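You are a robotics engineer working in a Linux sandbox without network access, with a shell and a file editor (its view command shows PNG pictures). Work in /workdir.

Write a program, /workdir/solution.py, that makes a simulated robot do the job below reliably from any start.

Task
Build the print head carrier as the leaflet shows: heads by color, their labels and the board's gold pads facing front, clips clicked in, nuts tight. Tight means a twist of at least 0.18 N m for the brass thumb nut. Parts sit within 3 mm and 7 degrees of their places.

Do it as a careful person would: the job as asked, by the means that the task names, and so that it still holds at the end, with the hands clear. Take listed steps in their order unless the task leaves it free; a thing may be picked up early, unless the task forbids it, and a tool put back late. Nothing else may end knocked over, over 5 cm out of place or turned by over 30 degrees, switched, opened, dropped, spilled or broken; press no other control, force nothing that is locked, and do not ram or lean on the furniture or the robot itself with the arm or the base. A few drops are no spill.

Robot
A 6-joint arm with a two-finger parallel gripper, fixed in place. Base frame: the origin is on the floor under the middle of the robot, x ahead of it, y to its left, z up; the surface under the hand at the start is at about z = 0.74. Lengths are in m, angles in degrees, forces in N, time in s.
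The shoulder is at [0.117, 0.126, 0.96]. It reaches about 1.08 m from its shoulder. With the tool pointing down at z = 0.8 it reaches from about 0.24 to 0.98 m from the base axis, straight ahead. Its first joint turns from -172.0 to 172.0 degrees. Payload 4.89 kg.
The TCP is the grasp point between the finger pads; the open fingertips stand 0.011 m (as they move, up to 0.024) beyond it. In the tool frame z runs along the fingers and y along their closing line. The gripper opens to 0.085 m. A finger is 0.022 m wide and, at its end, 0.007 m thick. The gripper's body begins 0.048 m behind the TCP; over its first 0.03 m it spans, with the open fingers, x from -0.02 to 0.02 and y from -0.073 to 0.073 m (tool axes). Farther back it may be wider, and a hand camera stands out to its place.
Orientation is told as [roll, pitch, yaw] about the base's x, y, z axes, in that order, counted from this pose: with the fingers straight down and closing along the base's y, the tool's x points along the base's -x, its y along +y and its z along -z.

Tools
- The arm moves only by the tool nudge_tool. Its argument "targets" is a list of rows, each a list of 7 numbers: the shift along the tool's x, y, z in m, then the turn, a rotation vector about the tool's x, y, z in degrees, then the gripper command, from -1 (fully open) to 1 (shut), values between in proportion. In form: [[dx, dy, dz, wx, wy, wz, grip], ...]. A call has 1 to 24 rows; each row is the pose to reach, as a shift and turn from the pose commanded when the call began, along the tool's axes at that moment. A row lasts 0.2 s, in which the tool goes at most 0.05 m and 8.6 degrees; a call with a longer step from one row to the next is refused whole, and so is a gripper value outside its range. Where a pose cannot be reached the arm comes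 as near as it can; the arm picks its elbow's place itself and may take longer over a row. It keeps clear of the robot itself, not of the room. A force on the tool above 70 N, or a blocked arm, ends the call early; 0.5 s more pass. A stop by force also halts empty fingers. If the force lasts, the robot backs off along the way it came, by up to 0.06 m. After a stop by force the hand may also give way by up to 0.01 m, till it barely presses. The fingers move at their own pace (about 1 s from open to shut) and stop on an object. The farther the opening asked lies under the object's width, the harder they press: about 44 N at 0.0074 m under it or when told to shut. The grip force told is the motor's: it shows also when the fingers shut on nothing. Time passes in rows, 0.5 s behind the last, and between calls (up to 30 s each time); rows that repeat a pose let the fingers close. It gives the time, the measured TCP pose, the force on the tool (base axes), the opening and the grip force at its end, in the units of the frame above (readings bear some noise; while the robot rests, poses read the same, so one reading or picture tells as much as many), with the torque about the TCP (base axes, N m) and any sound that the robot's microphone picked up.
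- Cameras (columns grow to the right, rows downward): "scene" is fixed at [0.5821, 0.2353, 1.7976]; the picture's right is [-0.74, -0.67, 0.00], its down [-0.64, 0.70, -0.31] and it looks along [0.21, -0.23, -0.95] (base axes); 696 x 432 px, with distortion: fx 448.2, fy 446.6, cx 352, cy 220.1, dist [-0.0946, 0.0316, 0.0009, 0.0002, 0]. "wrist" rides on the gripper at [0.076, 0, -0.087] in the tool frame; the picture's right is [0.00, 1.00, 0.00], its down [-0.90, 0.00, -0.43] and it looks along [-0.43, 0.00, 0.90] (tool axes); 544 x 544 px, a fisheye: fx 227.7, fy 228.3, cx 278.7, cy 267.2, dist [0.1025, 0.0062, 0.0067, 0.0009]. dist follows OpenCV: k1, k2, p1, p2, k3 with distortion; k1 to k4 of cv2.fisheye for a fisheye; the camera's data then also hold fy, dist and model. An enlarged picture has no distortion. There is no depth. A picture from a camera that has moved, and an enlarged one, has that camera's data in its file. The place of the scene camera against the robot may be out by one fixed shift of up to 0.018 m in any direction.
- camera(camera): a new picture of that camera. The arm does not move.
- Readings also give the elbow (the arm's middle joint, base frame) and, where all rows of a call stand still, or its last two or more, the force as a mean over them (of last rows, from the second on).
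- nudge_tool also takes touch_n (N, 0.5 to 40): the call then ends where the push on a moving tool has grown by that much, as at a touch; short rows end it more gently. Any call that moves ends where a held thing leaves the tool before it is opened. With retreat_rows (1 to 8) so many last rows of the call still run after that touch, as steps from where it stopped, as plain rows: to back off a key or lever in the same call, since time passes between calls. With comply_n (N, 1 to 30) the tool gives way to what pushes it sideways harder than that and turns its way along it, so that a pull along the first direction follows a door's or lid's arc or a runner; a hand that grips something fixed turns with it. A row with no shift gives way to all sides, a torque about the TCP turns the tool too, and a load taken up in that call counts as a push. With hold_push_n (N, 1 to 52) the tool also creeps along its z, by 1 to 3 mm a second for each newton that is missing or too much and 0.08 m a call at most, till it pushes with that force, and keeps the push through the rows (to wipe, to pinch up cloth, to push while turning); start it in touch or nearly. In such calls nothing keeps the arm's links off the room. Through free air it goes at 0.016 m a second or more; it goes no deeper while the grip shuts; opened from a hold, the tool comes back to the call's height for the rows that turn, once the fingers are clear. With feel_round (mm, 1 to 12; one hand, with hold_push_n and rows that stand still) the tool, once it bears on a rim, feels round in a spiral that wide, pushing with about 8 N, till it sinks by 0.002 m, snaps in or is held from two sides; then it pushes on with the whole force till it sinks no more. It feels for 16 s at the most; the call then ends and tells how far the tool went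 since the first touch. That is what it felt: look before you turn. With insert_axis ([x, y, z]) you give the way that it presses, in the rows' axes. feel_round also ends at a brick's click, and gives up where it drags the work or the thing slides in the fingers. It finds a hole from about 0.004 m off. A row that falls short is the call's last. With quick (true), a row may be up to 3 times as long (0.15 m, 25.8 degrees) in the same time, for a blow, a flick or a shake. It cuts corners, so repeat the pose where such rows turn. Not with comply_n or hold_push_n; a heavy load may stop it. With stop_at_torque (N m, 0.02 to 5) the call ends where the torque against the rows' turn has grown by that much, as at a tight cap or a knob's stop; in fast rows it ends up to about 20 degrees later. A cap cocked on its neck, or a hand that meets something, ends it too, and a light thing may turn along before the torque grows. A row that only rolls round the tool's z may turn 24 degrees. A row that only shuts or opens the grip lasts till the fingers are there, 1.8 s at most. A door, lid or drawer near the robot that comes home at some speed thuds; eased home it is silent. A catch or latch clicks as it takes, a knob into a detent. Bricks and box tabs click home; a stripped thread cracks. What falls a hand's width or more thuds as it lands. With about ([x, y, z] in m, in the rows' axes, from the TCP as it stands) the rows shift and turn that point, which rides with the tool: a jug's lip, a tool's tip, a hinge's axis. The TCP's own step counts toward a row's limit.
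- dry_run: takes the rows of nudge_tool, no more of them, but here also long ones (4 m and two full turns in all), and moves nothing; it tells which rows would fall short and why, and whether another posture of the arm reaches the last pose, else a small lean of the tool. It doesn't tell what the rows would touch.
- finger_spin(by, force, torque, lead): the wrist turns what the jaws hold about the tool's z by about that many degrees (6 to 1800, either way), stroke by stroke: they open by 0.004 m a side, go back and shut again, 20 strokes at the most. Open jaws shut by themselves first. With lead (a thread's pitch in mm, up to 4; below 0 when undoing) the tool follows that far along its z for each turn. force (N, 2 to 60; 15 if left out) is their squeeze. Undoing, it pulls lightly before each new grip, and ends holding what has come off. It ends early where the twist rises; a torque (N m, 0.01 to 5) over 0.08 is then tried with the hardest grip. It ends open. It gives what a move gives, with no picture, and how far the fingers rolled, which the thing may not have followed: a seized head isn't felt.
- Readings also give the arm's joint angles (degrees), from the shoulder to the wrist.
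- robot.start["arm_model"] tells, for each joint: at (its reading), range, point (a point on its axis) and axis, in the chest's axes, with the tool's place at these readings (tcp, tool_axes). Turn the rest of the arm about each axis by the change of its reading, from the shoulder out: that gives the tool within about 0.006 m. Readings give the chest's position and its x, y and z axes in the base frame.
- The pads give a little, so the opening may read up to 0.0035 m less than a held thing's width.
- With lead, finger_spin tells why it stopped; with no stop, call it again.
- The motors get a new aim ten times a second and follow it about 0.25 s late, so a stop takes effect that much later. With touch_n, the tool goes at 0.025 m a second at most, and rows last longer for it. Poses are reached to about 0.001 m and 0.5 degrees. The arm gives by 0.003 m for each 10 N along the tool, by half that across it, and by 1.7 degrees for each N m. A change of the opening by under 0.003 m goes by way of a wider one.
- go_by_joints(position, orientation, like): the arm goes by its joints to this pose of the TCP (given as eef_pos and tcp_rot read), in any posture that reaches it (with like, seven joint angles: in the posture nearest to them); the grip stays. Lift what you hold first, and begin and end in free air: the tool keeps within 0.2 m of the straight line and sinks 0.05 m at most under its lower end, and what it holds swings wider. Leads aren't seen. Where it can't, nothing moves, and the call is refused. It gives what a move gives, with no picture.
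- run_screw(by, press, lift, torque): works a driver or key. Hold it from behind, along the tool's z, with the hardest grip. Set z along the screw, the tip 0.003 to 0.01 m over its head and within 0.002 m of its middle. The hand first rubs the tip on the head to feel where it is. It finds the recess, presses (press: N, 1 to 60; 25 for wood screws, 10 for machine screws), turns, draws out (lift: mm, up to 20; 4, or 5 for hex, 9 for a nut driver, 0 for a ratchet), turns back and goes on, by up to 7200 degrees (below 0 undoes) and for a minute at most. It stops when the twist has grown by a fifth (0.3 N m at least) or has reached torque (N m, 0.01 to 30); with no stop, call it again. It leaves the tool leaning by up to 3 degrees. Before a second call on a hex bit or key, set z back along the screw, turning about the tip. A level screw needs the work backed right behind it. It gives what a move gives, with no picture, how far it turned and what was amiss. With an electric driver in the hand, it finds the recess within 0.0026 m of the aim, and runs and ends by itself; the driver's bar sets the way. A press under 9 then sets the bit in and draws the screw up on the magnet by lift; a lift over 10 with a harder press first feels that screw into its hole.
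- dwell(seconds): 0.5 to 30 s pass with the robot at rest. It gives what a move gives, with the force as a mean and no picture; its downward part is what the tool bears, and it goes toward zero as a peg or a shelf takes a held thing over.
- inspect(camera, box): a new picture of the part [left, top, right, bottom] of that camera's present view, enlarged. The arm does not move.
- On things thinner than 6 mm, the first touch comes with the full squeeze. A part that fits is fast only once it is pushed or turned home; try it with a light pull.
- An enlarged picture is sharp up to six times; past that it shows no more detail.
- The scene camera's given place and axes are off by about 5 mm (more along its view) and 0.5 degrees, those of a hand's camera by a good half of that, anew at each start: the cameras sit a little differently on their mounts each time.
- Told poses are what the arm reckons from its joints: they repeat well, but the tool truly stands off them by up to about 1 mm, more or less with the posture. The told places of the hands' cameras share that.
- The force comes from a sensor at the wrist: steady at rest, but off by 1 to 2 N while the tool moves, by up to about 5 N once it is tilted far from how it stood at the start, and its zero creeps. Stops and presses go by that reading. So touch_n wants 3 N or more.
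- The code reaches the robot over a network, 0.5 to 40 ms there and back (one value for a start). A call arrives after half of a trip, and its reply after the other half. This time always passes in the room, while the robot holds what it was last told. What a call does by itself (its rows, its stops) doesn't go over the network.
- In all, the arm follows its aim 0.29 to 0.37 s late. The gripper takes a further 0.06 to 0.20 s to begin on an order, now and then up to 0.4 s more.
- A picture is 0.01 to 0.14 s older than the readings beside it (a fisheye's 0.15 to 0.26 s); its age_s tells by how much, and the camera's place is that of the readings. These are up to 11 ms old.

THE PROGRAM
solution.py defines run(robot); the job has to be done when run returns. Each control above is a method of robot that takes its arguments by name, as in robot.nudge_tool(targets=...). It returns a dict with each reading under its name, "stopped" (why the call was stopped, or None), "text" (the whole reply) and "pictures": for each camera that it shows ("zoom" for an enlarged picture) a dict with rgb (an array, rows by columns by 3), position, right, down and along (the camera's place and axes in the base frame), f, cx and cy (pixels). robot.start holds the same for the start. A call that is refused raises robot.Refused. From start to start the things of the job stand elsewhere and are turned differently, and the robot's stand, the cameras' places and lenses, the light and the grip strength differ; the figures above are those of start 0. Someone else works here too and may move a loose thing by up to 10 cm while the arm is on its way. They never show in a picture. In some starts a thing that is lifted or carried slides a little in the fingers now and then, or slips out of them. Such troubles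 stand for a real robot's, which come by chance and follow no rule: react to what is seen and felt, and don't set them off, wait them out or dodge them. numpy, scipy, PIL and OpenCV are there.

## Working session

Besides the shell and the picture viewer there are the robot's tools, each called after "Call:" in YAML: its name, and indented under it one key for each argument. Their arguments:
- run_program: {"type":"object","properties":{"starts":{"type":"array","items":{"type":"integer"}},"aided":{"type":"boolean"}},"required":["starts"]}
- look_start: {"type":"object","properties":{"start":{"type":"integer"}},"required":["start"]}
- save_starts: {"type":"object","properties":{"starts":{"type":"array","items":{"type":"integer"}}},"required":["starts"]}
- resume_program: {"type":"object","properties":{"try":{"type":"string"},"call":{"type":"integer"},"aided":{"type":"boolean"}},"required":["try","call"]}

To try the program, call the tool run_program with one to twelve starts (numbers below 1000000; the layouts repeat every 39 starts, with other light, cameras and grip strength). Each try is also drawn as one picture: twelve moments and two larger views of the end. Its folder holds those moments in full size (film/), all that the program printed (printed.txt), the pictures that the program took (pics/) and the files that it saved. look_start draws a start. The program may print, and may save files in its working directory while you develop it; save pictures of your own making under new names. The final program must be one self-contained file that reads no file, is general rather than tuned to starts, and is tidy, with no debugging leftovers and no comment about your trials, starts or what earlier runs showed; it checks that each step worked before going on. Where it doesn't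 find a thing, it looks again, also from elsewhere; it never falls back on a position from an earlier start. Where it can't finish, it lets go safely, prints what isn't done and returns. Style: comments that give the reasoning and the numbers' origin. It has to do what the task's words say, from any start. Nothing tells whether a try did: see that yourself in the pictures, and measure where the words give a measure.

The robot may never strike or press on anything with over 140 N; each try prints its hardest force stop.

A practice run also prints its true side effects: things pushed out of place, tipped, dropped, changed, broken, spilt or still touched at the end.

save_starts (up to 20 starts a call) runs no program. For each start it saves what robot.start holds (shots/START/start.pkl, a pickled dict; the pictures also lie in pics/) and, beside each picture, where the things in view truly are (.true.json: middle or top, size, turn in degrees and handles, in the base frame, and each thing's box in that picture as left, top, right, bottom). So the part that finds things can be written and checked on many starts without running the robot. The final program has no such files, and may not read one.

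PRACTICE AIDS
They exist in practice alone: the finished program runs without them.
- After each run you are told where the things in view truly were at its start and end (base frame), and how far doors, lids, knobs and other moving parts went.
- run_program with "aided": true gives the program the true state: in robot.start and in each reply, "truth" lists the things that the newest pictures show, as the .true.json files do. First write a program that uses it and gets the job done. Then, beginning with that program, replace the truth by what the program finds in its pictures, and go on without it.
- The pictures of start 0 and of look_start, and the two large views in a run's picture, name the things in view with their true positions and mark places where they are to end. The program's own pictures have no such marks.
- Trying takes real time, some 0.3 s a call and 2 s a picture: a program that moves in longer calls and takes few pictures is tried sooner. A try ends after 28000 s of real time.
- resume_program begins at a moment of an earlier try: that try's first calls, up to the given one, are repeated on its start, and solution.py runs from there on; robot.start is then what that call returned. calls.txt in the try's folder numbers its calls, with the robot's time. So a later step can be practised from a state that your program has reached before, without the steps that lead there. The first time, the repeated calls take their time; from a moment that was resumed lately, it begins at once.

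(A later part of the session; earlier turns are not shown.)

```bash
cd /workdir && cat src/30_arm.py src/40_sight.py src/45_eye.py
```

```text
# ---------------------------------------------------------------------------
# The arm and its hand
# ---------------------------------------------------------------------------

DOWN = pose(np.diag([-1.0, 1.0, -1.0]))  # the tool at roll = pitch = yaw = 0
FULL_OPENING = 85.0
# The hand camera's nominal place and axes (right, down, along) in the tool frame.
MOUNT = pose(np.array([Y, unit(np.array([-0.9027, 0, -0.4303])),
                       unit(np.array([-0.4303, 0, 0.9027]))]).T, (76.4, 0, -86.2))


def tool_pose(place, yaw, lean=0.0):
    """The tool at this place; a lean above 0 swings the fingers away from the camera's side."""
    return shift(place) @ turn(Z, yaw) @ turn(Y, -lean) @ DOWN


def fingertip(opening):
    """How far the fingertips stand beyond the TCP: they move on an arc (from side views)."""
    return np.interp(opening, [0, 21, 34, 55, 70, 85], [24.5, 24.2, 23.3, 20.5, 16.7, 11.0])


def hand_boxes(opening):
    """The hand in the tool frame (from side views): pads first, then links, body, camera, plug."""
    y, tip = opening / 2, fingertip(opening)
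    finger = [(-11, 11, y, y + 7.3, tip - 37.5, tip),
              (-8, 8, y + 7, y + 14, tip - 43, tip - 7),
              (-15, 15, y, min(y + 37, 76), tip - 55, tip - 41),
              (-19, 19, y / 2, min(y + 49, 76), tip - 72, tip - 55),
              (-20, 20, 0, min(y + 63, 76), tip - 115, tip - 72)]
    return ([(a, b, s * c, s * d, e, f) for a, b, c, d, e, f in finger for s in (1, -1)]
            + [(-40, 40, -40, 40, -190, -86), (60, 102, -16, 16, -130, -80),
               (-56, -30, -16, 16, -140, -80)])


class Kinematics:
    """Closed-form kinematics of the arm in its elbow-up posture, sized from arm_model."""

    def __init__(self, start):
        model = start["arm_model"]
        point, axis = 1000 * np.array(model["point"]), np.array(model["axis"])
        self.base = 1000 * np.array(start["chest position"]) + point[0]
        self.upper = norm(np.cross(point[3] - point[1], axis[1]))
        self.fore = norm(np.cross(point[4] - point[3], axis[1]))
        self.aside = (point[5] - point[0]) @ axis[1]
        self.link = abs((point[6] - point[5]) @ axis[5])
        self.tool = (1000 * np.array(model["tcp"]) - point[5]) @ axis[6]
        self.roll_limit = model["range"][6][1] - 3

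    def wrist(self, place, way):
        """For a TCP and tool axis: the last joints' crossing, the arm plane's normal, axis 5."""
        cross = place - self.tool * way
        x, y, _ = cross - self.base
        swing = np.arctan2(y, x) - np.arcsin(min(1.0, self.aside / np.hypot(x, y)))
        normal = np.array([-np.sin(swing), np.cos(swing), 0])
        return cross, normal, unit(np.cross(way, normal))

    def roll(self, tool):
        """The last joint's angle."""
        way = tool[:3, 2]
        fifth = self.wrist(tool[:3, 3], way)[2]
        return np.degrees(np.arctan2(tool[:3, 1] @ fifth, tool[:3, 1] @ np.cross(fifth, way)))

    def pose_of(self, place, way, roll):
        fifth = self.wrist(place, way)[2]
        return pose(np.c_[-fifth, np.cross(fifth, way), way], place) @ turn(Z, roll)

    def spare(self, tool):
        """How much reach is left at this pose; below 0 the arm can't take it."""
        cross, normal, fifth = self.wrist(tool[:3, 3], tool[:3, 2])
        span = norm(cross - self.link * fifth - self.aside * normal - self.base)
        if abs(self.roll(tool)) > self.roll_limit or abs(tool[:3, 2] @ normal) > 0.85:
            return -100.0  # at the roll's stop, or near the wrist's singularity
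        return min(self.upper + self.fore - span, span - 230)  # folded closer, it meets itself

    def links(self, tool):
        """The wrist's housings (about 90 mm across) and the forearm's end, as boxes."""
        way = tool[:3, 2]
        cross, normal, fifth = self.wrist(tool[:3, 3], way)
        second = pose(np.c_[fifth, np.cross(way, fifth), way], cross)
        first = pose(np.c_[fifth, normal, np.cross(fifth, normal)], cross - self.link * fifth)
        return Solid.join([Solid.of([(-55, 60, -45, 45, -45, 55)], second),
                           Solid.of([(-45, 45, -190, 60, -45, 45)], first)])

    def between(self, a, b, step, swing=8.0):
        """Poses from a to b on a straight line; the roll never passes through its stop."""
        rolls = self.roll(a), self.roll(b)
        tilt = np.degrees(norm(b[:3, 2] - a[:3, 2]))
        count = int(max(norm(b[:3, 3] - a[:3, 3]) / step, tilt / swing)) + 1
        while True:
            way = [self.pose_of(a[:3, 3] + s * (b[:3, 3] - a[:3, 3]),
                                unit(a[:3, 2] + s * (b[:3, 2] - a[:3, 2])),
                                rolls[0] + s * (rolls[1] - rolls[0]))
                   for s in np.arange(count + 1) / count]
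            worst = max(apart(p, q)[1] for p, q in zip(way, way[1:]))
            if worst <= swing:
                return way[1:]
            count = max(count + 1, int(count * worst / swing))


class Hand:
    """Drives the arm to poses in the base frame; nudge_tool itself only takes relative rows."""

    def __init__(self, robot):
        self.robot, self.arm = robot, Kinematics(robot.start)
        self.reply, self.grip = robot.start, FULL_OPENING
        self.aim = self.measured

    @property
    def measured(self):
        axes = Rotation.from_euler("xyz", self.reply["tcp_rot"], degrees=True).as_matrix()
        return pose(axes, 1000 * np.array(self.reply["eef_pos"])) @ DOWN

    @property
    def opening(self):
        return 1000 * self.reply["opening"]

    @property
    def force(self):
        return np.array(self.reply["contact_force"])

    def note(self, reply, aim=None):
        """Takes in a reply. Rows count from the aim, which a stop or a short row resets."""
        self.reply = reply
        if aim is None or reply["stopped"]:
            self.aim = self.measured
            return reply
        distance, angle = apart(aim, self.measured)
        if norm(self.force) > 6:  # the arm gives under load, so its pose says little of the aim
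            self.aim = aim
        elif distance > 2 or angle > 1:
            self.aim = self.measured
        else:  # readings and aim are both off by about 0.3 mm; a blend is better than either
            self.aim = aim @ twist(0.4 * untwist(inv(aim) @ self.measured))
        return reply

    def rows(self, poses, grip=None, **options):
        """Runs through the poses, a row each; tells whether nothing stopped the arm."""
        self.grip = self.grip if grip is None else grip
        command = float(np.clip(1 - 2 * self.grip / FULL_OPENING, -1, 1))
        for k in range(0, len(poses), 20):  # at most 24 rows and under half a turn a call
            part = poses[k:k + 20]
            targets = [[*map(float, untwist(inv(self.aim) @ p) / [1000, 1000, 1000, 1, 1, 1]),
                        command] for p in part]
            if self.note(self.robot.nudge_tool(targets=targets, **options), part[-1])["stopped"]:
                return False
        return True

    def go(self, *stations, step=42.0, grip=None, **options):
        """Goes on straight lines through the stations and lets the arm settle."""
        poses = [self.aim]
        for station in stations:
            poses += self.arm.between(poses[-1], station, step)
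        return self.rows(poses[1:] + poses[-1:], grip, **options)

        return self.rows([self.aim] * 2, opening)


# ---------------------------------------------------------------------------
# Pictures, and fitting shapes to their edges
# ---------------------------------------------------------------------------

class View:
    """An enlarged (hence undistorted) picture of the hand camera."""

    def __init__(self, picture, tool, opening):
        self.rgb, self.focal = picture["rgb"], picture["f"]
        self.centre = np.array([picture["cx"], picture["cy"]])
        axes = Rotation.from_matrix(np.c_[picture["right"], picture["down"], picture["along"]])
        self.told = pose(axes.as_matrix(), 1000 * np.array(picture["position"]))
        self.camera, self.tool, self.opening = self.told, tool, opening
        self.hand = Solid.of(hand_boxes(opening)[:11], inv(MOUNT))
        # The square root evens out the grain between light and shade.
        self.tone = cv2.GaussianBlur(16 * np.sqrt(self.rgb.astype(np.float32) + 4), (0, 0), 0.6)

    @property
    def eye(self):
        return self.camera[:3, 3]

    def pixels(self, seen):
        """Pixels of points given in the camera's frame."""
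        return self.focal * seen[..., :2] / np.maximum(seen[..., 2:], 1.0) + self.centre

    def project(self, points):
        return self.pixels(moved(inv(self.camera), points))

    def inside(self, pixels, margin=4):
        return ((pixels > margin) & (pixels < np.array(self.rgb.shape[1::-1]) - margin)).all(-1)

    def on_plane(self, pixels, height):
        rays = np.concatenate([(pixels - self.centre) / self.focal,
                               np.ones(np.shape(pixels)[:-1] + (1,))], -1) @ self.camera[:3, :3].T
        return self.eye + rays * ((height - self.eye[2]) / np.minimum(rays[..., 2:], -1e-3))

    def scale(self, point):
        """Pixels per mm at a point."""
        return self.focal / max(moved(inv(self.camera), point)[2], 1.0)

    def cover(self, shape, frame, origin=(0, 0), size=None):
        """A mask of the pixels that a shape takes up, in the picture or a part of it."""
        mask = np.zeros(self.rgb.shape[:2] if size is None else size, np.uint8)
        for box in (self.project(moved(frame, shape.points)) - origin).reshape(-1, 8, 2):
            hull = cv2.convexHull(np.int32(8 * np.clip(box, -3000, 3000)))
            cv2.fillConvexPoly(mask, hull, 1, shift=3)
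        return mask

    @cached_property
    def tints(self):
        """Per pixel, log red/green, log green/blue and log brightness, less the bench's nearby.

        Taken against the bench, they hardly depend on the lamp, the camera or the arm's shadow.
        """
        red, green, blue = cv2.split(np.log(cv2.GaussianBlur(self.rgb + np.float32(12), (0, 0), 0.8)))
        raw = np.dstack([red - green, green - blue, (red + green + blue) / 3])
        small = raw[::4, ::4]
        even = norm(small - cv2.blur(small, (5, 5))) < 0.04
        tan = even & (small[..., 0] > -0.06) & (small[..., 0] < 0.35) & (abs(small[..., 1] - 0.3) < 0.22)
        usual = np.median(small[tan] if tan.any() else small.reshape(-1, 3), axis=0)
        bench = np.float32(even & (abs(small - usual) < [0.05, 0.12, 0.9]).all(-1))[..., None]
        sums = np.dstack([small * bench, bench])
        sums = cv2.GaussianBlur(sums, (0, 0), 3) + 0.03 * cv2.GaussianBlur(sums, (0, 0), 12)
        sums += 1e-4 * np.append(usual, 1).astype(np.float32)
        return raw - cv2.resize(sums[..., :3] / sums[..., 3:], raw.shape[1::-1])

    def slopes(self, ends, reach):
        """The contrast across pieces of edge (two pixels each), up to `reach` pixels aside.

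        Colours are averaged along the piece first, which brings faint edges out of the grain.
        """
        along = ends[:, 1] - ends[:, 0]
        normal = unit(np.c_[-along[:, 1], along[:, 0]])
        offsets = np.arange(-np.ceil(reach) - 2, np.ceil(reach) + 2.1, 0.5)
        grid = (ends[:, 0, None, None] + np.linspace(0, 1, 8)[:, None, None] * along[:, None, None]
                + offsets[:, None] * normal[:, None, None]).astype(np.float32)
        colours = cv2.remap(self.tone, grid.reshape(len(ends), -1, 2), None, cv2.INTER_LINEAR,
                            borderMode=cv2.BORDER_REPLICATE).reshape(len(ends), 8, -1, 3).mean(1)
        return offsets, normal, 2 * norm(gaussian_filter1d(colours, 1.0, axis=1, order=1))

    def edges(self, ends, reach):
        """For each piece, the likeliest edge's pixel, the piece's normal and a weight up to 1."""
        offsets, normal, slope = self.slopes(ends, reach)
        peak = (slope >= np.roll(slope, 1, 1)) & (slope > np.roll(slope, -1, 1))
        # Beyond a clear contrast, nearness counts for more than strength.
        merit = (peak * np.minimum(slope, 12 + 0.1 * slope) * np.exp(-(offsets / reach) ** 2)
                 * (abs(offsets) <= reach))
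        best, rows = np.clip(merit.argmax(1), 1, len(offsets) - 2), np.arange(len(ends))
        before, at, after = (slope[rows, best + k] for k in (-1, 0, 1))
        found = offsets[best] + 0.25 * (before - after) / np.minimum(before - 2 * at + after, -1e-6)
        weight = (merit.max(1) > 0) * np.clip((at - 2) / 8, 0, 1)  # the grain's slope is about 2
        return ends.mean(1) + found[:, None] * normal, normal, weight

    def slide(self, shape, frame, reach):
        """The level shift, up to about `reach` mm, that lays most of a shape's edges on edges."""
        middle = moved(frame, shape.middle)
        ends = self.project(moved(frame, shape.seen_from(moved(inv(frame), self.eye))[0]))
        ends, reach = ends[self.inside(ends).all(1)], reach * self.scale(middle)
        if not len(ends):
            return np.zeros(3)
        offsets, normal, slope = self.slopes(ends, reach)
        slope = gaussian_filter1d(np.minimum(slope, 12), 2.0, axis=1)
        steps = np.array(list(itertools.product(np.linspace(-reach, reach, 41), repeat=2)))
        steps = steps[norm(steps) <= reach]
        merit = slope[np.arange(len(ends)), np.int32(2 * (steps @ normal.T - offsets[0]) + 0.5)]
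        return self.on_plane(self.project(middle) + steps[merit.sum(1).argmax()], middle[2]) - middle


def fit(shape, views, place, spread, reaches, blockers=None, inner=0.4, start=0.0):
    """Fits a shape to the edges in the views, by Gauss-Newton steps with ever shorter reach.

    place(values, k) gives the shape's pose in the frame of camera k; the values are expected
    within `spread` of 0. blockers[k] is what stands in the way, in that camera's frame.
    Edges inside the outline count by `inner`. Gives the values and the share of the outline
    that lies on an edge.
    """
    spread = np.array(spread, float)
    values, support = np.zeros(len(spread)) + start, 0.0
    for reach in reaches:
        slopes, misses, weights, outlines = [], [], [], []
        for k, view in enumerate(views):
            frame = place(values, k)
            ends, outline = shape.seen_from(inv(frame)[:3, 3])
            seen = moved(frame, ends)
            pixels = view.pixels(seen)
            keep = view.inside(pixels).all(1) & (norm(pixels[:, 1] - pixels[:, 0]) > 1)
            if blockers:
                keep &= ~blockers[k].hides(np.zeros(3), seen.mean(1), -0.3)
            if keep.sum() < 4:
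                continue
            middle, scale = ends[keep].mean(1), view.focal / seen[keep, :, 2].mean()
            found, normal, weight = view.edges(pixels[keep], max(1.5, reach * scale))
            per_mm = max(scale, 2.0)  # coarser pictures can't place an edge any better

            def miss(trial):
                return ((view.pixels(moved(place(trial, k), middle)) - found) * normal).sum(1)

            now = miss(values)
            slopes.append(np.array([miss(values + 0.01 * e) - now
                                    for e in np.eye(len(values))]).T / 0.01 / per_mm)
            misses.append(now / per_mm)
            weights.append(weight)
            outlines.append(outline[keep])
        if not misses:
            return values, 0.0
        slope, miss_mm, weight, outline = map(np.concatenate, (slopes, misses, weights, outlines))
        step = np.zeros(len(values))
        for _ in range(6):  # Cauchy weights drop wrong matches; a good one is off by 0.25 mm
            left = miss_mm + slope @ step
            trust = (weight * np.where(outline, 1, inner) / 0.25 ** 2
                     / (1 + (left / (0.35 * reach)) ** 2))
            step = -np.linalg.solve((slope.T * trust) @ slope + np.diag(spread ** -2),
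                                    (slope.T * trust) @ miss_mm + values / spread ** 2)
        values = values + step
        hit = (abs(miss_mm + slope @ step) < 0.4) * np.minimum(2 * weight, 1)
        support = hit[outline].sum() / max(outline.sum(), 8)
    return values, support


class Eye:
    """The hand camera, with the error of its mount once that is known."""

    def __init__(self, hand):
        self.hand, self.lens = hand, hand.robot.start["pictures"]["wrist"]
        self.error = np.eye(4)  # the true camera in the frame of the told one

    @property
    def mount(self):
        return MOUNT @ self.error

    def shoot(self, box):
        reply = self.hand.robot.inspect(camera="wrist", box=[int(round(v)) for v in box])
        view = View(reply["pictures"]["zoom"], self.hand.aim, self.hand.opening)
        view.camera = view.told @ self.error
        return view

    def wide(self):
        """The widest window that the hand leaves free: about 60 degrees, above the fingers."""
        x, y = self.lens["cx"], self.lens["cy"]
        return self.shoot([x - 108, y - 160, x + 108, y + 32])

    def at(self, points, margin=8):
        """A window round the points; 92 pixels is the sixfold enlargement that is still sharp."""
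        seen = moved(inv(self.hand.aim @ self.mount), points)
        angle = np.minimum(np.arctan2(norm(seen[:, :2]), seen[:, 2]), 0.95)[:, None]
        bent = angle * np.polyval([*self.lens["dist"][::-1], 1], angle ** 2) * unit(seen[:, :2])
        pixels = bent * [self.lens["f"], self.lens["fy"]] + [self.lens["cx"], self.lens["cy"]]
        middle = (pixels.max(0) + pixels.min(0)) / 2
        half = np.maximum(np.ptp(pixels, axis=0) / 2 + margin, 40)
        return self.shoot(np.clip([*(middle - half), *(middle + half)], 0, 543))
```

```bash
cd /workdir && cat src/50_spot.py src/60_bench.py
```

```text
# ---------------------------------------------------------------------------
# Finding things on the bench
# ---------------------------------------------------------------------------

# Colours in terms of View.tints: the hue (the angle of the first two tints) and its spread,
# the range of saturation (their length), and the range of brightness.
COLOURS = {
    "red": (0, 16, 0.25, 9, -9, 9), "orange": (42, 9, 0.42, 9, -9, 9),
    "wood": (49, 13, 0.18, 0.85, -9, 0), "bronze": (53, 14, 0.15, 0.9, -9, 9),
    "brass": (76, 16, 0.17, 0.9, -9, 9), "yellow": (86, 13, 0.42, 9, -9, 9),
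    "felt": (96, 32, 0.055, 0.36, -9, 9), "green": (138, 20, 0.2, 9, -9, 9),
    "teal": (187, 10, 0.25, 9, -9, 9), "cyan": (210, 13, 0.28, 9, -9, 9),
    "white": (240, 28, 0.055, 0.33, -0.6, 9), "purple": (287, 15, 0.28, 9, -9, 9),
    "magenta": (331, 15, 0.35, 9, -9, 9), "black": (0, 999, 0.001, 0.33, -9, -0.7),
    "hole": (0, 999, 0.001, 9, -9, -0.9)}


def likeness(view, *colours):
    """How well each pixel has one of the colours, from 0 to 1."""
    a, b, light = cv2.split(view.tints)
    saturation, hue = cv2.cartToPolar(a, b, angleInDegrees=True)
    maps = []
    for middle, spread, least, most, darkest, brightest in (COLOURS[c] for c in colours):
        off = (hue - middle + 180) % 360 - 180
        within = np.minimum.reduce([2 * (saturation / least - 1), 3 * (1 - saturation / most),
                                    2 * (light - darkest), 2 * (brightest - light)])
        maps.append(np.exp(-0.5 * (off / spread) ** 4) * np.clip(within + 0.5, 0, 1))
    return np.max(maps, axis=0)


def level(values):
    """A shift along the bench and a turn about its normal."""
    return twist([values[0], values[1], 0, 0, 0, values[2]])


class Part:
    """A part as it was seen: `spot` is its place and yaw on the bench."""

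    def __init__(self, kind, rest, spot, merit=1.0):
        self.kind, self.rest, self.spot, self.merit = kind, rest, spot, merit

    @property
    def frame(self):
        return self.spot @ self.rest.frame

    @property
    def middle(self):
        return moved(self.frame, self.kind.shape.middle)

    @property
    def solid(self):
        return self.rest.shape.at(self.frame)

    def outline(self, view, colour, yaws, reach):
        """Moves, by up to `reach` mm and one of the yaws, to where it covers most of its colour."""
        scale, pixel = view.scale(self.middle), view.project(self.middle)
        shrink = min(1.0, 45 / (scale * norm(self.rest.shape.size)))  # a coarse match will do
        half, slack = int(scale * norm(self.rest.shape.size) * 0.75), int(scale * reach)
        corner = np.round(pixel) - half
        grid = np.float32([[shrink, 0, shrink * (slack - corner[0])],
                           [0, shrink, shrink * (slack - corner[1])]])
        window = cv2.warpAffine(cv2.GaussianBlur(colour, (0, 0), 0.4 / shrink) - 0.35, grid,
                                (int(2 * shrink * (half + slack)) + 1,) * 2)
        best = (-np.inf,)
        for yaw in yaws:
            mask = view.cover(self.rest.shape, self.spot @ turn(Z, yaw) @ self.rest.frame, corner,
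                              (2 * half, 2 * half))
            mask = cv2.resize(np.float32(mask), None, None, shrink, shrink, cv2.INTER_AREA)
            _, score, _, at = cv2.minMaxLoc(cv2.matchTemplate(window, mask, cv2.TM_CCORR))
            best = max(best, (score, yaw, at))
        found = view.on_plane(pixel + np.array(best[2]) / shrink - slack, self.middle[2])
        self.spot = shift(found - self.middle) @ self.spot @ turn(Z, best[1])

    def settle(self, view, colour, blockers):
        """Fits the edges, and rates the result by them and by the colour inside and around."""
        inverse, grain = inv(view.camera), max(1.0, 2 / view.scale(self.middle))
        values, support = fit(self.rest.shape, [view],
                              lambda v, _: inverse @ self.spot @ level(v) @ self.rest.frame,
                              [3, 3, 10], grain * np.array([2.5, 2, 1.5, 1, 0.7, 0.5]), [blockers])
        self.spot = self.spot @ level(values)
        inside = view.cover(self.rest.shape, self.frame)
        width = 2 * int(3 * view.scale(self.middle)) + 1
        around = cv2.dilate(inside, np.ones((width, width), np.uint8)) - inside
        shown = view.inside(view.project(moved(self.frame, self.rest.shape.points)), 0).mean()
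        self.merit = shown * support * max(0.0, cv2.mean(colour, inside)[0] - cv2.mean(colour, around)[0]) ** 0.5


def spot_parts(view, kind, rests, allowed):
    """The places in a view, among the allowed pixels, that may hold a part of this kind."""
    found = []
    for rest in rests:
        colour = likeness(view, *rest.colours)
        heat = cv2.GaussianBlur(colour * allowed, (0, 0), 5)
        length = max(rest.shape.size)
        for _ in range(5):
            _, warmth, _, pixel = cv2.minMaxLoc(heat)
            if warmth < 0.25:
                break
            height = moved(rest.frame, rest.shape.middle)[2]
            part = Part(kind, rest, on_table(*view.on_plane(np.array(pixel), TABLE + height)[:2], 0))
            step = 400 / max(length, 40)
            part.outline(view, colour * allowed, np.arange(0, 180, 2 * step), length / 2)
            part.outline(view, colour * allowed, np.arange(-1.5, 1.6, 0.5) * step, 5)
            part.settle(view, colour, view.hand)
            found.append(part)
            heat *= cv2.dilate(view.cover(rest.shape, part.frame), np.ones((9, 9), np.uint8)) == 0
            cv2.circle(heat, pixel, 12, 0, -1)
    return found


def mark_score(view, kind, frame):
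    """Above 0 where the marks that should face the camera are there, weighed by area in mm2."""
    score, eye = 0.0, moved(inv(frame), view.eye)
    for box, normal, colour in kind.marks:
        points = rectangle(box)
        pixels = view.project(moved(frame, points))
        if normal @ unit(eye - points[0]) > 0.12 and view.inside(pixels).all():
            mask = cv2.fillConvexPoly(np.zeros(view.rgb.shape[:2], np.uint8), np.int32(pixels), 1)
            score += (cv2.mean(likeness(view, colour), mask)[0] - 0.35) * mask.sum()
    return score / view.scale(frame[:3, 3]) ** 2


def spot_carrier(view):
    """The carrier's pose, from a cyan and a magenta patch side by side and then from its edges."""
    patches = []
    for colour in ("cyan", "magenta"):
        _, _, stats, middles = cv2.connectedComponentsWithStats(np.uint8(likeness(view, colour) > 0.4))
        patches.append(view.on_plane(middles[1:][stats[1:, 4] > 12], TABLE + PATCH_Z))
    best, least = None, 0.6
    for cyan, magenta in itertools.product(*patches):
        x, y, _ = magenta - cyan
        if abs(np.hypot(x, y) - 24) > 5:
            continue
        for off in (0, -4, 4):  # two patches give the yaw to some degrees only
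            guess = (on_table(*(cyan + magenta)[:2] / 2, np.degrees(np.arctan2(y, x)) + off)
                     @ shift(0, -PATCH_Y, 0))
            values, support = fit(ROUGH_CARRIER, [view],
                                  lambda v, _: inv(view.camera) @ guess @ level(v) @ shift(0, 0, v[3]),
                                  [5, 5, 4, 3], [8, 6, 4, 3, 2, 1.5], inner=1)
            if support > least:
                best, least = guess @ level(values), support
    return best


def calibrate(views, carrier):
    """The carrier's pose and the camera's error on its mount, from views at different yaws.

    As the hand turns, the mount's error turns with it while the carrier stays; that tells the
    two apart. Each view may also be off by the arm's own error, some tenths of a mm.
    """
    def place(v, k):
        return inv(views[k].told @ twist(v[3:9])) @ shift(v[9 + 3 * k:12 + 3 * k]) @ carrier @ level(v)

    spread, blockers = [9, 9, 3] + [4] * 3 + [0.25] * 3 + [0.3] * 3 * len(views), [v.hand for v in views]
    values = np.r_[np.zeros(9), np.ravel([v.slide(ROUGH_CARRIER, carrier, 14) for v in views])]
    values, _ = fit(ROUGH_CARRIER, views, place, spread, [3, 3, 2, 1.5, 1], blockers, 1, values)
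    values, support = fit(CARRIER, views, place, spread, [0.7, 0.6, 0.5], blockers, 1, values)
    dbg("calibrate", values[:9], support, values[9:].reshape(-1, 3).T)  #DBG
    return carrier @ level(values), twist(values[3:9]), support


def spot_leaflet(views, carrier):
    """The middle and yaw of the leaflet's foot: the longest straight border of white behind the carrier."""
    points = []
    for view in views:
        white = np.argwhere(likeness(view, "white")[::3, ::3] > 0.5)[:, ::-1] * 3.0
        points.append(moved(inv(carrier), view.on_plane(white, TABLE)))
    points = np.concatenate(points)
    points = points[(points[:, 1] > 88) & (points[:, 1] < 420) & (abs(points[:, 0]) < 500)]
    best, least = None, 200
    for yaw in range(-40, 41):
        x, y, _ = moved(turn(Z, -yaw), points).T
        before = np.cumsum(np.histogram(y, np.arange(0, 450, 2))[0])
        jump = before[16:] - 2 * before[8:-8] + before[:-16]
        if jump.max() > least:
            least, foot = jump.max(), 2 * jump.argmax() + 18
            along = np.sort(x[(y > foot) & (y < foot + 60)])
            counts = np.searchsorted(along, along + LEAFLET_WIDTH) - np.arange(len(along))
            along = along[counts.argmax():][:counts.max()]
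            best = carrier @ turn(Z, yaw) @ shift((along[0] + along[-1]) / 2, foot, 0)
    return best


# ---------------------------------------------------------------------------
# What stands on the bench, and where that leaves room for the hand
# ---------------------------------------------------------------------------

TRAVEL = TABLE + 118  # the lowest point of hand and part on the way: over the finished carrier


class Bench:
    """The carrier with what is fitted so far, the loose parts, and the fixed things around."""

    def __init__(self, carrier):
        self.carrier, self.fitted, self.parts = carrier, [], []
        self.fixtures = [(CARRIER, carrier)]

    def wanted(self, kind):
        return sum(seat.kind is kind and seat not in self.fitted for seat in SEATS)

    def missing(self):
        kinds = dict.fromkeys(seat.kind for seat in SEATS)
        return [k for k in kinds if sum(part.kind is k for part in self.parts) < self.wanted(k)]

    def standing(self):
        """Shapes and poses of all that isn't loose."""
        return self.fixtures + [(seat.kind.shape, self.carrier @ seat.frame) for seat in self.fitted]

    def obstacles(self, *but):
        return Solid.join([shape.at(frame) for shape, frame in self.standing()]
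                          + [part.solid for part in self.parts if part not in but]
                          + [Solid.of([WALL], self.carrier)])

    def open_pixels(self, view):
        """The pixels of a view in which a loose part can show."""
        pixels = np.dstack(np.meshgrid(*(np.arange(n) for n in view.rgb.shape[1::-1])))
        x, y, _ = moved(inv(self.carrier), view.on_plane(pixels, TABLE)).transpose(2, 0, 1)
        taken = sum(view.cover(shape, frame) for shape, frame in self.standing())
        taken += view.cover(Shape.of(hand_boxes(view.opening)[:4]), view.camera @ inv(MOUNT))
        return (taken == 0) & (x > BENCH[0]) & (x < BENCH[1]) & (y > BENCH[2]) & (y < BENCH[3])

    def update(self, views):
        """Takes in what the views show of the loose parts; gives the parts seen in them.

        Sightings are taken best first, as long as they don't overlap. What was seen earlier
        counts for less than a good new sighting, and less still if it should have shown now.
        """
        fresh = []
        for view in views:
            allowed = self.open_pixels(view)
            for kind in dict.fromkeys(seat.kind for seat in SEATS if seat not in self.fitted):
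                fresh += [p for p in spot_parts(view, kind, [kind.upright], allowed) if p.merit > 0.45]
        for part in self.parts:
            shown = any(v.inside(v.project(moved(part.frame, part.rest.shape.points))).all() for v in views)
            part.merit = min(part.merit, 0.5 if shown else 0.68)
        sightings, self.parts = sorted(fresh + self.parts, key=lambda p: -p.merit), []
        for part in sightings:
            if (sum(p.kind is part.kind for p in self.parts) < self.wanted(part.kind)
                    and part.solid.gap(self.obstacles()) > -3):
                self.parts.append(part)
        return [part for part in self.parts if part in fresh]


class Grasp:
    """The tool's pose in a part's frame as it takes it and as it then holds it."""

    def __init__(self, taking, holding, width, cost):
        self.taking, self.holding, self.width, self.cost = taking, holding, width, cost


def grasps(kind, rest, tips, leans, tilts=(0,)):
    """Ways to take a resting part with the lowest corner of the pads `tips` over its underside.

    A lean turns the tool about the closing line, so the pads still lie flat on the part; it
    gains reach. A tilt leans it across that line, and the part rocks over as the pads close.
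    """
    floor = moved(rest.frame, kind.shape.points)[:, 2].min()
    for yaw in kind.turns if kind is NUT else (0, 180, 90, 270):
        box = moved(rest.frame if kind is NUT else turn(Z, -yaw) @ rest.frame, corners(kind.hold))
        middle, (length, width, _), top = box.mean(0), np.ptp(box, axis=0), box[:, 2].max()
        height = (floor + tips + min(top, floor + tips + 30)) / 2
        if width > 60:
            continue
        for lean, tilt, along in itertools.product(leans, tilts, (0, -1, 1) if length > 50 else (0,)):
            sine, cosine = abs(np.sin(np.radians(lean))), np.cos(np.radians(lean))
            # The pads are 22 mm wide; a tilt lowers one of them, as they stand 12 mm open.
            depth = (height - floor - tips - 11 * sine - abs(np.radians(tilt)) * (width / 2 + 9)) / cosine
            grip = inv(rest.frame) @ turn(Z, yaw) @ shift(middle[0] + along * (length / 2 - 14), middle[1], height)
            tool = turn(Y, -lean) @ DOWN @ shift(0, 0, depth - fingertip(width))
            cost = abs(lean) / 5 + abs(tilt) + 5 * abs(along) + 3 * (yaw % 180 != 0 and kind is not NUT)
            yield Grasp(grip @ turn(X, tilt) @ tool, grip @ tool, width, cost)


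class Planner:
    """Finds poses and ways that the arm reaches and that keep it clear of everything."""

    def __init__(self, arm, bench):
        self.arm, self.bench = arm, bench

    def room(self, tool, opening, obstacles, load=None):
        """The least gap between the arm's end and the obstacles; below 0 also if out of reach."""
        if self.arm.spare(tool) < 3:
            return -100.0
        solids = [Solid.of(hand_boxes(opening), tool), self.arm.links(tool)]
        if load:
            solids.append(load[0].at(tool @ load[1]))
        solid = Solid.join(solids)
        return min(solid.gap(obstacles, 12), 3 * (solid.lowest() - TABLE))

    def within_reach(self, tool):
        """The pose, drawn towards the shoulder if the arm can't stretch that far."""
        inward = unit((self.arm.base - tool[:3, 3]) * [1, 1, 0])
        for _ in range(60):
            if not -100 < self.arm.spare(tool) < 6:
                break
            tool = shift(4 * inward) @ tool
        return tool

    def way_up(self, tool, hanging, straight=16.0):
        """From a grasp up to where the hand travels, with a part `hanging` so far below the TCP."""
        first = shift(0, 0, straight) @ tool
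        way = tool[:3, 2] / -tool[2, 2]
        rise = max(TRAVEL + hanging - first[2, 3], 10)
        return [first, self.within_reach(shift(-rise * way * [0.6, 0.6, 1]) @ first)]

    def way_room(self, stations, opening, obstacles, load=None, step=25.0):
        poses = [p for a, b in zip(stations, stations[1:]) for p in self.arm.between(a, b, step, 20)]
        least = np.inf
        for tool in poses:
            least = min(least, self.room(tool, opening, obstacles, load))
            if least < 0:
                break
        return least

    def grasp_room(self, tool, width, obstacles):
        """The room at a grasp and on the way to it, and the opening to come with."""
        best = (self.room(tool, width, obstacles), width + 6)
        if best[0] > 0:
            way = [tool, tool] + self.way_up(tool, 30)
            best = max((min(best[0], self.way_room(way, width + extra, obstacles), extra / 2 - 1),
                        width + extra) for extra in (7, 14))
        return best

    def route(self, start, goal, opening, load=None):
        """Stations from start to goal: straight if that is clear, else nearer to the robot and higher."""
        obstacles, best = self.bench.obstacles(), (-np.inf, [goal])
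        inward = [unit((self.bench.carrier[:3, 3] - [250, 0, 0] - p[:3, 3]) * [1, 1, 0]) for p in (start, goal)]
        for back, up in ((0, 0), (0, 40), (60, 30), (120, 60), (200, 80)):
            way = [self.within_reach(shift(back * way + up * Z) @ p)
                   for p, way in zip((start, goal), inward) if up] + [goal]
            room = self.way_room([start] + way, opening, obstacles, load, 40)
            if room > best[0] + 1:
                best = (room, way)
            if room > 8:
                break
        return best[1]

    def look_pose(self, part, now, tried=()):
        """A pose from which the camera sees two sides of the part, aslant and unhidden."""
        obstacles, others = self.bench.obstacles(), self.bench.obstacles(part)
        points, options = moved(part.frame, part.rest.shape.points), []
        for yaw, lean in itertools.product(range(0, 360, 15), (0, 10, 20, 30)):
            axes = tool_pose((0, 0, 0), yaw, lean)
            sight = (axes @ MOUNT)[:3, :3] @ unit(np.array([0, -0.07, 1]))  # just above the fingers
            eye = part.middle - sight * (TRAVEL + 105 - part.middle[2]) / -sight[2]
            tool = shift(eye - (axes @ MOUNT)[:3, 3]) @ axes
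            if self.arm.spare(tool) < 6:
                continue
            facing = abs(sight @ part.spot[:3, :2])
            cost = (-100 * min(*facing, 0.25) + lean / 6 + abs(self.arm.roll(tool) - self.arm.roll(now)) / 40
                    + sum(max(0, 20 - apart(tool, other)[1] / 4) for other in tried))
            options.append((cost, len(options), tool, eye))
        best = None
        for cost, _, tool, eye in sorted(options)[:40]:
            cost += 60 * others.hides(eye, points).mean()
            if (best is None or cost < best[0]) and self.room(tool, FULL_OPENING, obstacles) > 8:
                best = (cost, tool)

    def direct(self, part, seat):
        """The best grasp that serves both on the bench and at the seat: (grasp, opening, goal)."""
        obstacles, best = self.bench.obstacles(part), None
        if part.rest is not part.kind.upright:
            return None
        leans = (0,) if part.kind is NUT else (0, 8, -8, 15, -15)
        if part.kind is BOARD:  # it can't be set down and taken anew, so any grasp has to do
            options = grasps(BOARD, part.rest, BOARD.tips[0], (0, 10, -10, 20, -20, 30, -30),
                             range(-24, 25, 3))
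        else:
            options = grasps(part.kind, part.rest, part.kind.tips[0], leans)
        for grasp in sorted(options, key=lambda g: g.cost):
            if best and grasp.cost > best[0]:
                break
            room, opening = self.grasp_room(part.frame @ grasp.taking, grasp.width, obstacles)
            for yaw in part.kind.turns if room > 1.5 else ():
                goal = self.bench.carrier @ seat.frame @ turn(Z, yaw)
                tool = goal @ grasp.holding
                if part.kind is NUT and abs(tool[:3, 1] @ self.bench.carrier[:3, 1]) < 0.95:
                    continue
                there = self.way_room([tool, tool] + self.way_up(tool, 60, seat.entry + 8), grasp.width + 6,
                                      obstacles)
                cost = grasp.cost + 2 * max(0, 5 - room) + max(0, 3 - there) + abs(self.arm.roll(tool)) / 90
                if there > 0.5 and (best is None or cost < best[0]):
                    best = (cost, grasp, opening, goal)
        return best and best[1:]

    def free_spots(self, part):
        """Places well within reach and with room all round, the nearest to the part first."""
        obstacles, spots = self.bench.obstacles(part), []
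        radius = max(part.kind.shape.size) / 2 + 30
        for x, y in itertools.product(range(-400, 301, 35), range(-320, 41, 35)):
            place = moved(self.bench.carrier, [x, y, 0])
            if 430 < norm((place - self.arm.base)[:2]) < 830:
                room = Solid.of([centred(2 * radius, 2 * radius, 0, 60)], shift(place)).gap(obstacles, 40)
                if room > 0:
                    spots.append((norm(place - part.middle) - 6 * room, *place[:2]))
        return [spot[1:] for spot in sorted(spots)]

    def restage(self, part, *ignored):
        """A grasp to move the part to a free spot with: (grasp, opening, its new pose, how it rests)."""
        kind, obstacles = part.kind, self.bench.obstacles(part, *ignored)
        leans, tilts = (0, 10, -10, 20, -20, 30, -30, 40, -40, 50, -50), (0, 8, -8, 14, -14, 20, -20)
        options = [g for extra in (0, 5) for g in grasps(kind, part.rest, kind.tips[1] + extra, leans, tilts)]
        spots, takeable = self.free_spots(part)[:4], []
        for grasp in sorted(options, key=lambda g: g.cost):
            if len(takeable) > 12 and part.rest is kind.upright:
                break
            room, opening = self.grasp_room(part.frame @ grasp.taking, grasp.width, obstacles)
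            if room > 1.2:
                takeable.append((grasp.cost + 2 * max(0, 5 - room), len(takeable), grasp, opening))
        for _, _, grasp, opening in sorted(takeable):
            rest = kind.upright
            for spot, yaw in itertools.product(spots, (0, 90, -90, 180)):
                frame = on_table(*spot, heading(self.bench.carrier) + yaw) @ rest.frame
                if self.grasp_room(frame @ grasp.holding, grasp.width, obstacles)[0] > 2:
                    return grasp, opening, frame, rest
        return None
```

```bash
cd /workdir && cat src/70_job.py dev/hooks.py dev/build.sh dev/load.py dev/data.py
```

```text
# ---------------------------------------------------------------------------
# The job
# ---------------------------------------------------------------------------

class Setback(Exception):
    """A step didn't work; the hand is empty and clear again, so it can be tried anew."""


class Job:
    def __init__(self, robot):
        self.robot, self.hand = robot, Hand(robot)
        self.arm, self.eye = self.hand.arm, Eye(self.hand)
        self.bench = self.plan = None
        self.load = None  # the shape that is held and its pose in the tool frame

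    # ----- Moving

    def travel(self, goal, grip=None):
        stations = self.plan.route(self.hand.aim, goal, max(grip or 0, self.hand.opening), self.load)
        if not self.hand.go(*stations, grip=grip):
            dbg("travel stopped", self.hand.reply["text"])  #DBG
            raise Setback("the arm was stopped on its way")

    def feel_to(self, *stations, step=5.0, force=6.0):
        """Goes slowly through the stations; tells whether it got there without a touch."""
        return self.hand.go(*stations, step=step, touch_n=force)

    # ----- Looking

    def find_carrier(self):
        """Looks for the carrier from above the bench, then measures it from all round."""
        for x, y in ((660, 90), (560, 90), (740, 90), (660, 250), (660, -70)):
            self.hand.go(tool_pose((x, y, TABLE + 310), 0, 14))
            carrier = spot_carrier(self.eye.wide())
            if carrier is None:
                continue
            views = []
            # Far-apart places pin down the carrier's yaw, far-apart yaws the camera's mount.
            for yaw, x, y in ((0, -70, -30), (-75, -50, 20), (-150, -50, -20), (0, 70, -30),
                              (75, 50, 20), (150, 50, -20)):
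                tool = tool_pose(moved(carrier, [x, y, 150]), heading(carrier) + 90 + yaw)
                if self.arm.spare(tool) > 5 and self.hand.go(tool):
                    views.append(self.eye.at(moved(carrier, corners((-100, 100, -75, 75, 7, DECK))), 0))
                    keep("cal", views[-1])  #DBG
            carrier, error, support = calibrate(views, carrier)
            if support > 0.6 and len(views) > 3:
                self.eye.error, self.bench = error, Bench(carrier)
                self.plan = Planner(self.arm, self.bench)
                dbg("carrier", carrier[:2, 3], heading(carrier))  #DBG
                return
        raise Setback("the carrier wasn't found")

    def survey(self, offset=0):
        """Overlapping wide views of the whole bench, from high enough to clear the leaflet."""
        views = []
        for y, lean, xs in ((-170, 0, (380, 130, -130, -380)), (20, 10, (-400, -200, 0, 200, 380))):
            for x in xs:
                place = moved(self.bench.carrier, [min(x + offset, 380), y - abs(offset), 310])
                tool = tool_pose(place, np.degrees(np.arctan2(place[1], place[0])) / 2, lean)
                self.travel(self.plan.within_reach(tool), FULL_OPENING)
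                views.append(self.eye.wide())
                keep("survey", views[-1])  #DBG
        if len(self.bench.fixtures) == 1:
            leaflet = spot_leaflet(views, self.bench.carrier)
            if leaflet is not None:
                self.bench.fixtures.append((LEAFLET, leaflet @ LEAFLET_LEAN))
        self.bench.update(views)
        dbg("survey missing", [k.name for k in self.bench.missing()])  #DBG

    def examine(self, kind):
        """A part of this kind, seen close up just now, with its front told from its back."""
        tried = []
        for attempt in range(6):
            known = [part for part in self.bench.parts if part.kind is kind]
            if not known:
                self.survey(30 * attempt)
                continue
            part = min(known, key=lambda p: norm(p.middle - self.arm.base) - 1000 * p.merit)
            tool = self.plan.look_pose(part, self.hand.aim, tried)
            if tool is None:
                self.bench.parts.remove(part)
                continue
            self.travel(tool, FULL_OPENING)
            tried.append(tool)
            view = self.eye.at(part.middle + corners(centred(110, 110, -10, 10)), 0)
            keep("look " + kind.name, view)  #DBG
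            seen = [p for p in self.bench.update([view]) if p.kind is kind and p.merit > 0.6]
            dbg("examine", kind.name, [(p.merit, against_truth(self, p)) for p in seen])  #DBG
            if not seen:
                if part in self.bench.parts and attempt % 2:
                    self.bench.parts.remove(part)
                continue
            part = min(seen, key=lambda p: norm(p.middle - part.middle))
            if self.orient(part, view):
                return part
        raise Setback(f"the {kind.name} wasn't found")

    def orient(self, part, view):
        """Settles by its marks which way a part faces, where its outline leaves that open."""
        kind = part.kind
        yaws = (0, 90) if kind is BEARING else (0, 180) if kind.turns == (0,) else ()
        if not yaws:
            return True
        scores = [mark_score(view, kind, part.frame @ turn(Z, yaw)) for yaw in yaws]
        dbg("marks", scores)  #DBG
        if np.argmax(scores):
            part.spot = part.spot @ turn(Z, yaws[1])
            part.settle(view, likeness(view, *part.rest.colours), view.hand)
        return np.ptp(scores) > 2

    def look_in_hand(self, goal):
        """Measures how the part sits in the fingers, and the goal as the camera sees it from here."""
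        shape, held = self.load
        view = self.eye.at(np.r_[moved(self.hand.aim @ held, shape.points), moved(goal, shape.points)], 22)
        keep("hand", view, held=held, goal=goal, mount=self.eye.mount, carrier=self.bench.carrier, n=len(self.bench.fitted))  #DBG
        camera, pads = inv(self.eye.mount), shift(0, 0, fingertip(self.hand.opening) - 6)
        blockers = [Solid.of(hand_boxes(self.hand.opening)[:11], camera)]

        def place(v, _):
            return camera @ pads @ twist(v) @ inv(pads) @ held

        values, support = fit(shape, [view], place, [1.5, 0.4, 0.6, 0.3, 1.5, 0.3], [2, 1.5, 1, 0.7, 0.5], blockers)
        v2, s2 = fit(shape, [view], place, [5, 0.4, 5, 0.3, 10, 0.3], [4, 3, 2, 1.5, 1, 0.7, 0.5], blockers)  #DBG
        self.load = (shape, self.eye.mount @ place(values, 0))
        world = inv(view.camera)
        around = Solid.join([blockers[0], shape.at(place(values, 0))] + [
            seat.kind.shape.at(world @ self.bench.carrier @ seat.frame) for seat in self.bench.fitted])
        offset, sure = fit(CARRIER, [view], lambda v, _: world @ shift(v) @ self.bench.carrier,
                           [0.5, 0.5, 0.3], [1, 0.7, 0.5], [around], 1)
        dbg("in hand", values, support, "broad", v2, s2, "carrier", offset, sure, "told-aim", untwist(inv(self.hand.aim) @ view.told @ inv(MOUNT)))  #DBG
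        # The goal is given relative to the present aim, so the arm's own error drops out.
        return self.hand.aim @ self.eye.mount @ world @ shift(offset) @ goal

    # ----- Handling

    def pick(self, part, grasp, opening):
        tool = part.frame @ grasp.taking
        hanging = moved(inv(tool), moved(part.frame, part.kind.shape.points))[:, 2].max()
        low, high = self.plan.way_up(tool, max(hanging, 30))
        self.travel(high, opening)
        if not self.feel_to(low, tool):
            dbg("touch on way to grasp", self.hand.reply["text"])  #DBG
            self.hand.go(high)
            raise Setback(f"something was in the way of the {part.kind.name}")
        self.hand.set_grip(0)
        dbg("gripped", grasp.width, self.hand.opening, self.hand.reply["grasp_force"], self.hand.force, self.hand.reply["torque"], untwist(inv(tool) @ self.hand.measured))  #DBG
        if not -4.5 < self.hand.opening - grasp.width < 2.5 or self.hand.opening < 0.3:
            self.hand.set_grip(opening)
            self.hand.go(low, high)
            raise Setback(f"the fingers missed the {part.kind.name}")
        self.bench.parts.remove(part)
        if part.kind is BOARD:
            self.bench.fixtures.append((STAND, part.frame))
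        self.load = (part.kind.shape, inv(grasp.holding))
        self.hand.go(low, step=8)
        dbg("lifted", self.hand.opening, self.hand.force)  #DBG
        self.hand.go(high)

    def let_go(self, width, straight):
        self.hand.set_grip(width + 6)
        self.load = None
        low, high = self.plan.way_up(self.hand.aim, 30, straight)
        self.hand.go(low, step=15)
        self.hand.go(high)

    def set_down(self, kind, frame, rest, width):
        shape, held = self.load
        tool = frame @ inv(held)
        low, high = self.plan.way_up(tool, moved(held, shape.points)[:, 2].max())
        self.travel(high)
        self.feel_to(low, shift(0, 0, 4) @ tool)
        self.feel_to(shift(0, 0, -3) @ tool, step=1.0, force=4)
        dbg("set down", untwist(inv(tool) @ self.hand.measured), self.hand.force, self.hand.reply["stopped"])  #DBG
        self.let_go(width + 4, 16)
        self.bench.parts.append(Part(kind, rest, frame @ inv(rest.frame)))

    def insert(self, seat, goal, width):
        shape, held = self.load
        hover = shift(0, 0, seat.entry + 4)
        low, high = self.plan.way_up(goal @ inv(held), moved(held, shape.points)[:, 2].max(), seat.entry + 4)
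        self.travel(high)
        dbg("over", self.hand.opening)  #DBG
        self.feel_to(low)
        goal = self.look_in_hand(goal)
        tool = goal @ inv(self.load[1])
        self.hand.go(hover @ tool)

        def state(tag):  #DBG
            dbg(tag, "off", moved(inv(goal), (self.hand.measured @ self.load[1])[:3, 3]), "F", self.hand.force, self.hand.reply["torque"], self.hand.opening, self.hand.reply["stopped"], said(self.hand.reply))  #DBG
        state("hover")  #DBG
        if self.feel_to(shift(0, 0, seat.entry - 4) @ tool, step=1.2, force=8):
            state("entered")  #DBG
            if self.feel_to(shift(0, 0, 4) @ tool, step=4, force=10):
                self.feel_to(shift(0, 0, -4) @ tool, step=1.2, force=8)
        state("touch")  #DBG
        if seat.kind is NUT:
            for _ in range(4):
                self.hand.note(self.robot.finger_spin(by=1800, lead=1.0, torque=0.3))
                dbg(self.hand.reply["text"])  #DBG
                state("spun")  #DBG
                if self.hand.reply["stopped"] or "twist" in self.hand.reply["text"]:
                    break
        else:
            for push in (10, 20, 30) if seat.clicks else (10,):
                self.hand.rows([self.hand.aim] * 5, hold_push_n=push)
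                self.hand.note(self.hand.reply)
                state(f"push {push}")  #DBG
        self.let_go(width, 16)
        self.bench.fitted.append(seat)

    def fit_part(self, seat):
        kind = seat.kind
        for _ in range(4):
            part = self.examine(kind)
            direct = self.plan.direct(part, seat)
            if direct:
                grasp, opening, goal = direct
                dbg("direct", grasp.cost, opening)  #DBG
                self.pick(part, grasp, opening)
                return self.insert(seat, goal, grasp.width)
            staging = self.plan.restage(part)
            if not staging:
                raise Setback(f"no way to take the {kind.name}")
            grasp, opening, frame, rest = staging
            dbg("restage", grasp.cost, opening, frame[:2, 3])  #DBG
            self.pick(part, grasp, opening)
            self.set_down(kind, frame, rest, grasp.width)


def run(robot):
    job = Job(robot)
    job.find_carrier()
    job.survey()
    for seat in SEATS:
        dbg("=====", seat.kind.name, job.hand.reply["t"])  #DBG
        for _ in range(3):
            try:
                job.fit_part(seat)
                break
            except Setback as setback:
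                print(setback)


import pickle, time, re
np.set_printoptions(precision=2, suppress=True, linewidth=250, legacy="1.25")
_LOG, _OUT, _T0 = [], open("dbg.txt", "w"), time.time()
def _fmt(a):
    if isinstance(a, (float, np.floating)): return f"{a:.2f}"
    if isinstance(a, (list, tuple)): return "[" + " ".join(_fmt(x) for x in a) + "]"
    return re.sub(r" +", " ", str(a))
def dbg(*a):
    _OUT.write(f"{time.time()-_T0:4.0f} " + " ".join(_fmt(x) for x in a) + "\n"); _OUT.flush()
def keep(tag, v, **kw):
    _LOG.append(tag); dbg("  pic", len(_LOG) - 1, tag) if tag not in ("cal", "survey") else 0
    with open("views.pkl", "ab") as f:
        pickle.dump(dict(tag=tag, png=cv2.imencode(".png", v.rgb)[1], f=v.focal, c=v.centre, told=v.told, camera=v.camera, tool=v.tool, opening=v.opening, **kw), f)
def said(r):
    return {k: v for k, v in r.items() if k not in ("t", "eef_pos", "tcp_rot", "contact_force", "torque", "opening", "grasp_force", "joint angles", "elbow", "chest position", "chest axes", "stopped", "text", "pictures", "truth", "arm_model") and v}
_TRUTH = [[]]
def against_truth(job, p):
    c = [t for t in _TRUTH[0] if t["name"] == p.kind.name]
    if not c: return ""
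    t = min(c, key=lambda t: norm(1000 * np.array(t["centre"]) - p.middle))
    return np.r_[p.middle - 1000 * np.array(t["centre"]), (heading(p.frame) - t["yaw"] + 180) % 360 - 180, t["tilt"]]
class _Spy:
    def __init__(s, robot): s.r, s.start, s.Refused, s.n = robot, robot.start, robot.Refused, 0
    def __getattr__(s, name):
        def call(**kw):
            r = getattr(s.r, name)(**kw); s.n += 1
            if r.get("truth") and r.get("pictures"): _TRUTH[0] = r["truth"]
            return r
        return call
_run = run
def run(robot):
    _run(_Spy(robot))
#!/bin/bash
# build.sh dev | final
cd /workdir
if [ "$1" = final ]; then cat src/*.py | grep -v '#DBG' > solution.py; else cat src/*.py dev/hooks.py $2 > solution.py; fi
python3 -m py_compile solution.py && wc -l solution.py
import glob,pickle,json,sys,time
for f in sorted(glob.glob('/workdir/src/*.py')): exec(compile(open(f).read(),f,'exec'))
np.set_printoptions(precision=2,suppress=True,linewidth=200)
exec(open('dev/load.py').read())
KINDS={s.kind.name:s.kind for s in SEATS}
def mkview(l,E=np.eye(4)):
    t=l['told'];v=View(dict(rgb=l['rgb'],f=l['f'],cx=l['c'][0],cy=l['c'][1],right=t[:3,0],down=t[:3,1],along=t[:3,2],position=t[:3,3]/1000),l['tool'],l.get('opening',85));v.camera=v.told@E;return v
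def truth(s):
    th={}
    for c in('scene','wrist'):
        for t in json.load(open(f'shots/{s%39}/pics/000_{c}.true.json'))['things']: th[(t['name'],tuple(t['centre']))]=t
    return [(KINDS[t['name']],shift(t['centre'][0]*1000,t['centre'][1]*1000,t['foot_top_z'][0]*1000)@turn(Z,t['yaw'])) for t in th.values()]
def draw(view,shape,frame,col=(0,255,0),im=None):
    if im is None: im=(255*(view.rgb/255.)**0.7).astype(np.uint8)[...,::-1].copy()
    e,o=shape.seen_from(moved(inv(frame),view.eye))
    for a,b in view.project(moved(frame,e)):
        cv2.line(im,tuple(int(x) for x in np.clip(a,-999,2000)*8),tuple(int(x) for x in np.clip(b,-999,2000)*8),col,1,cv2.LINE_AA,3)
    return im
def sheet(ims,n,size=None,name='dev/m.png'):
    if size: ims=[cv2.resize(i,(size,size),interpolation=cv2.INTER_AREA) for i in ims]
    ims=list(ims)
    while len(ims)%n: ims.append(ims[0]*0)
    cv2.imwrite(name,np.vstack([np.hstack(ims[k:k+n]) for k in range(0,len(ims),n)]))
```

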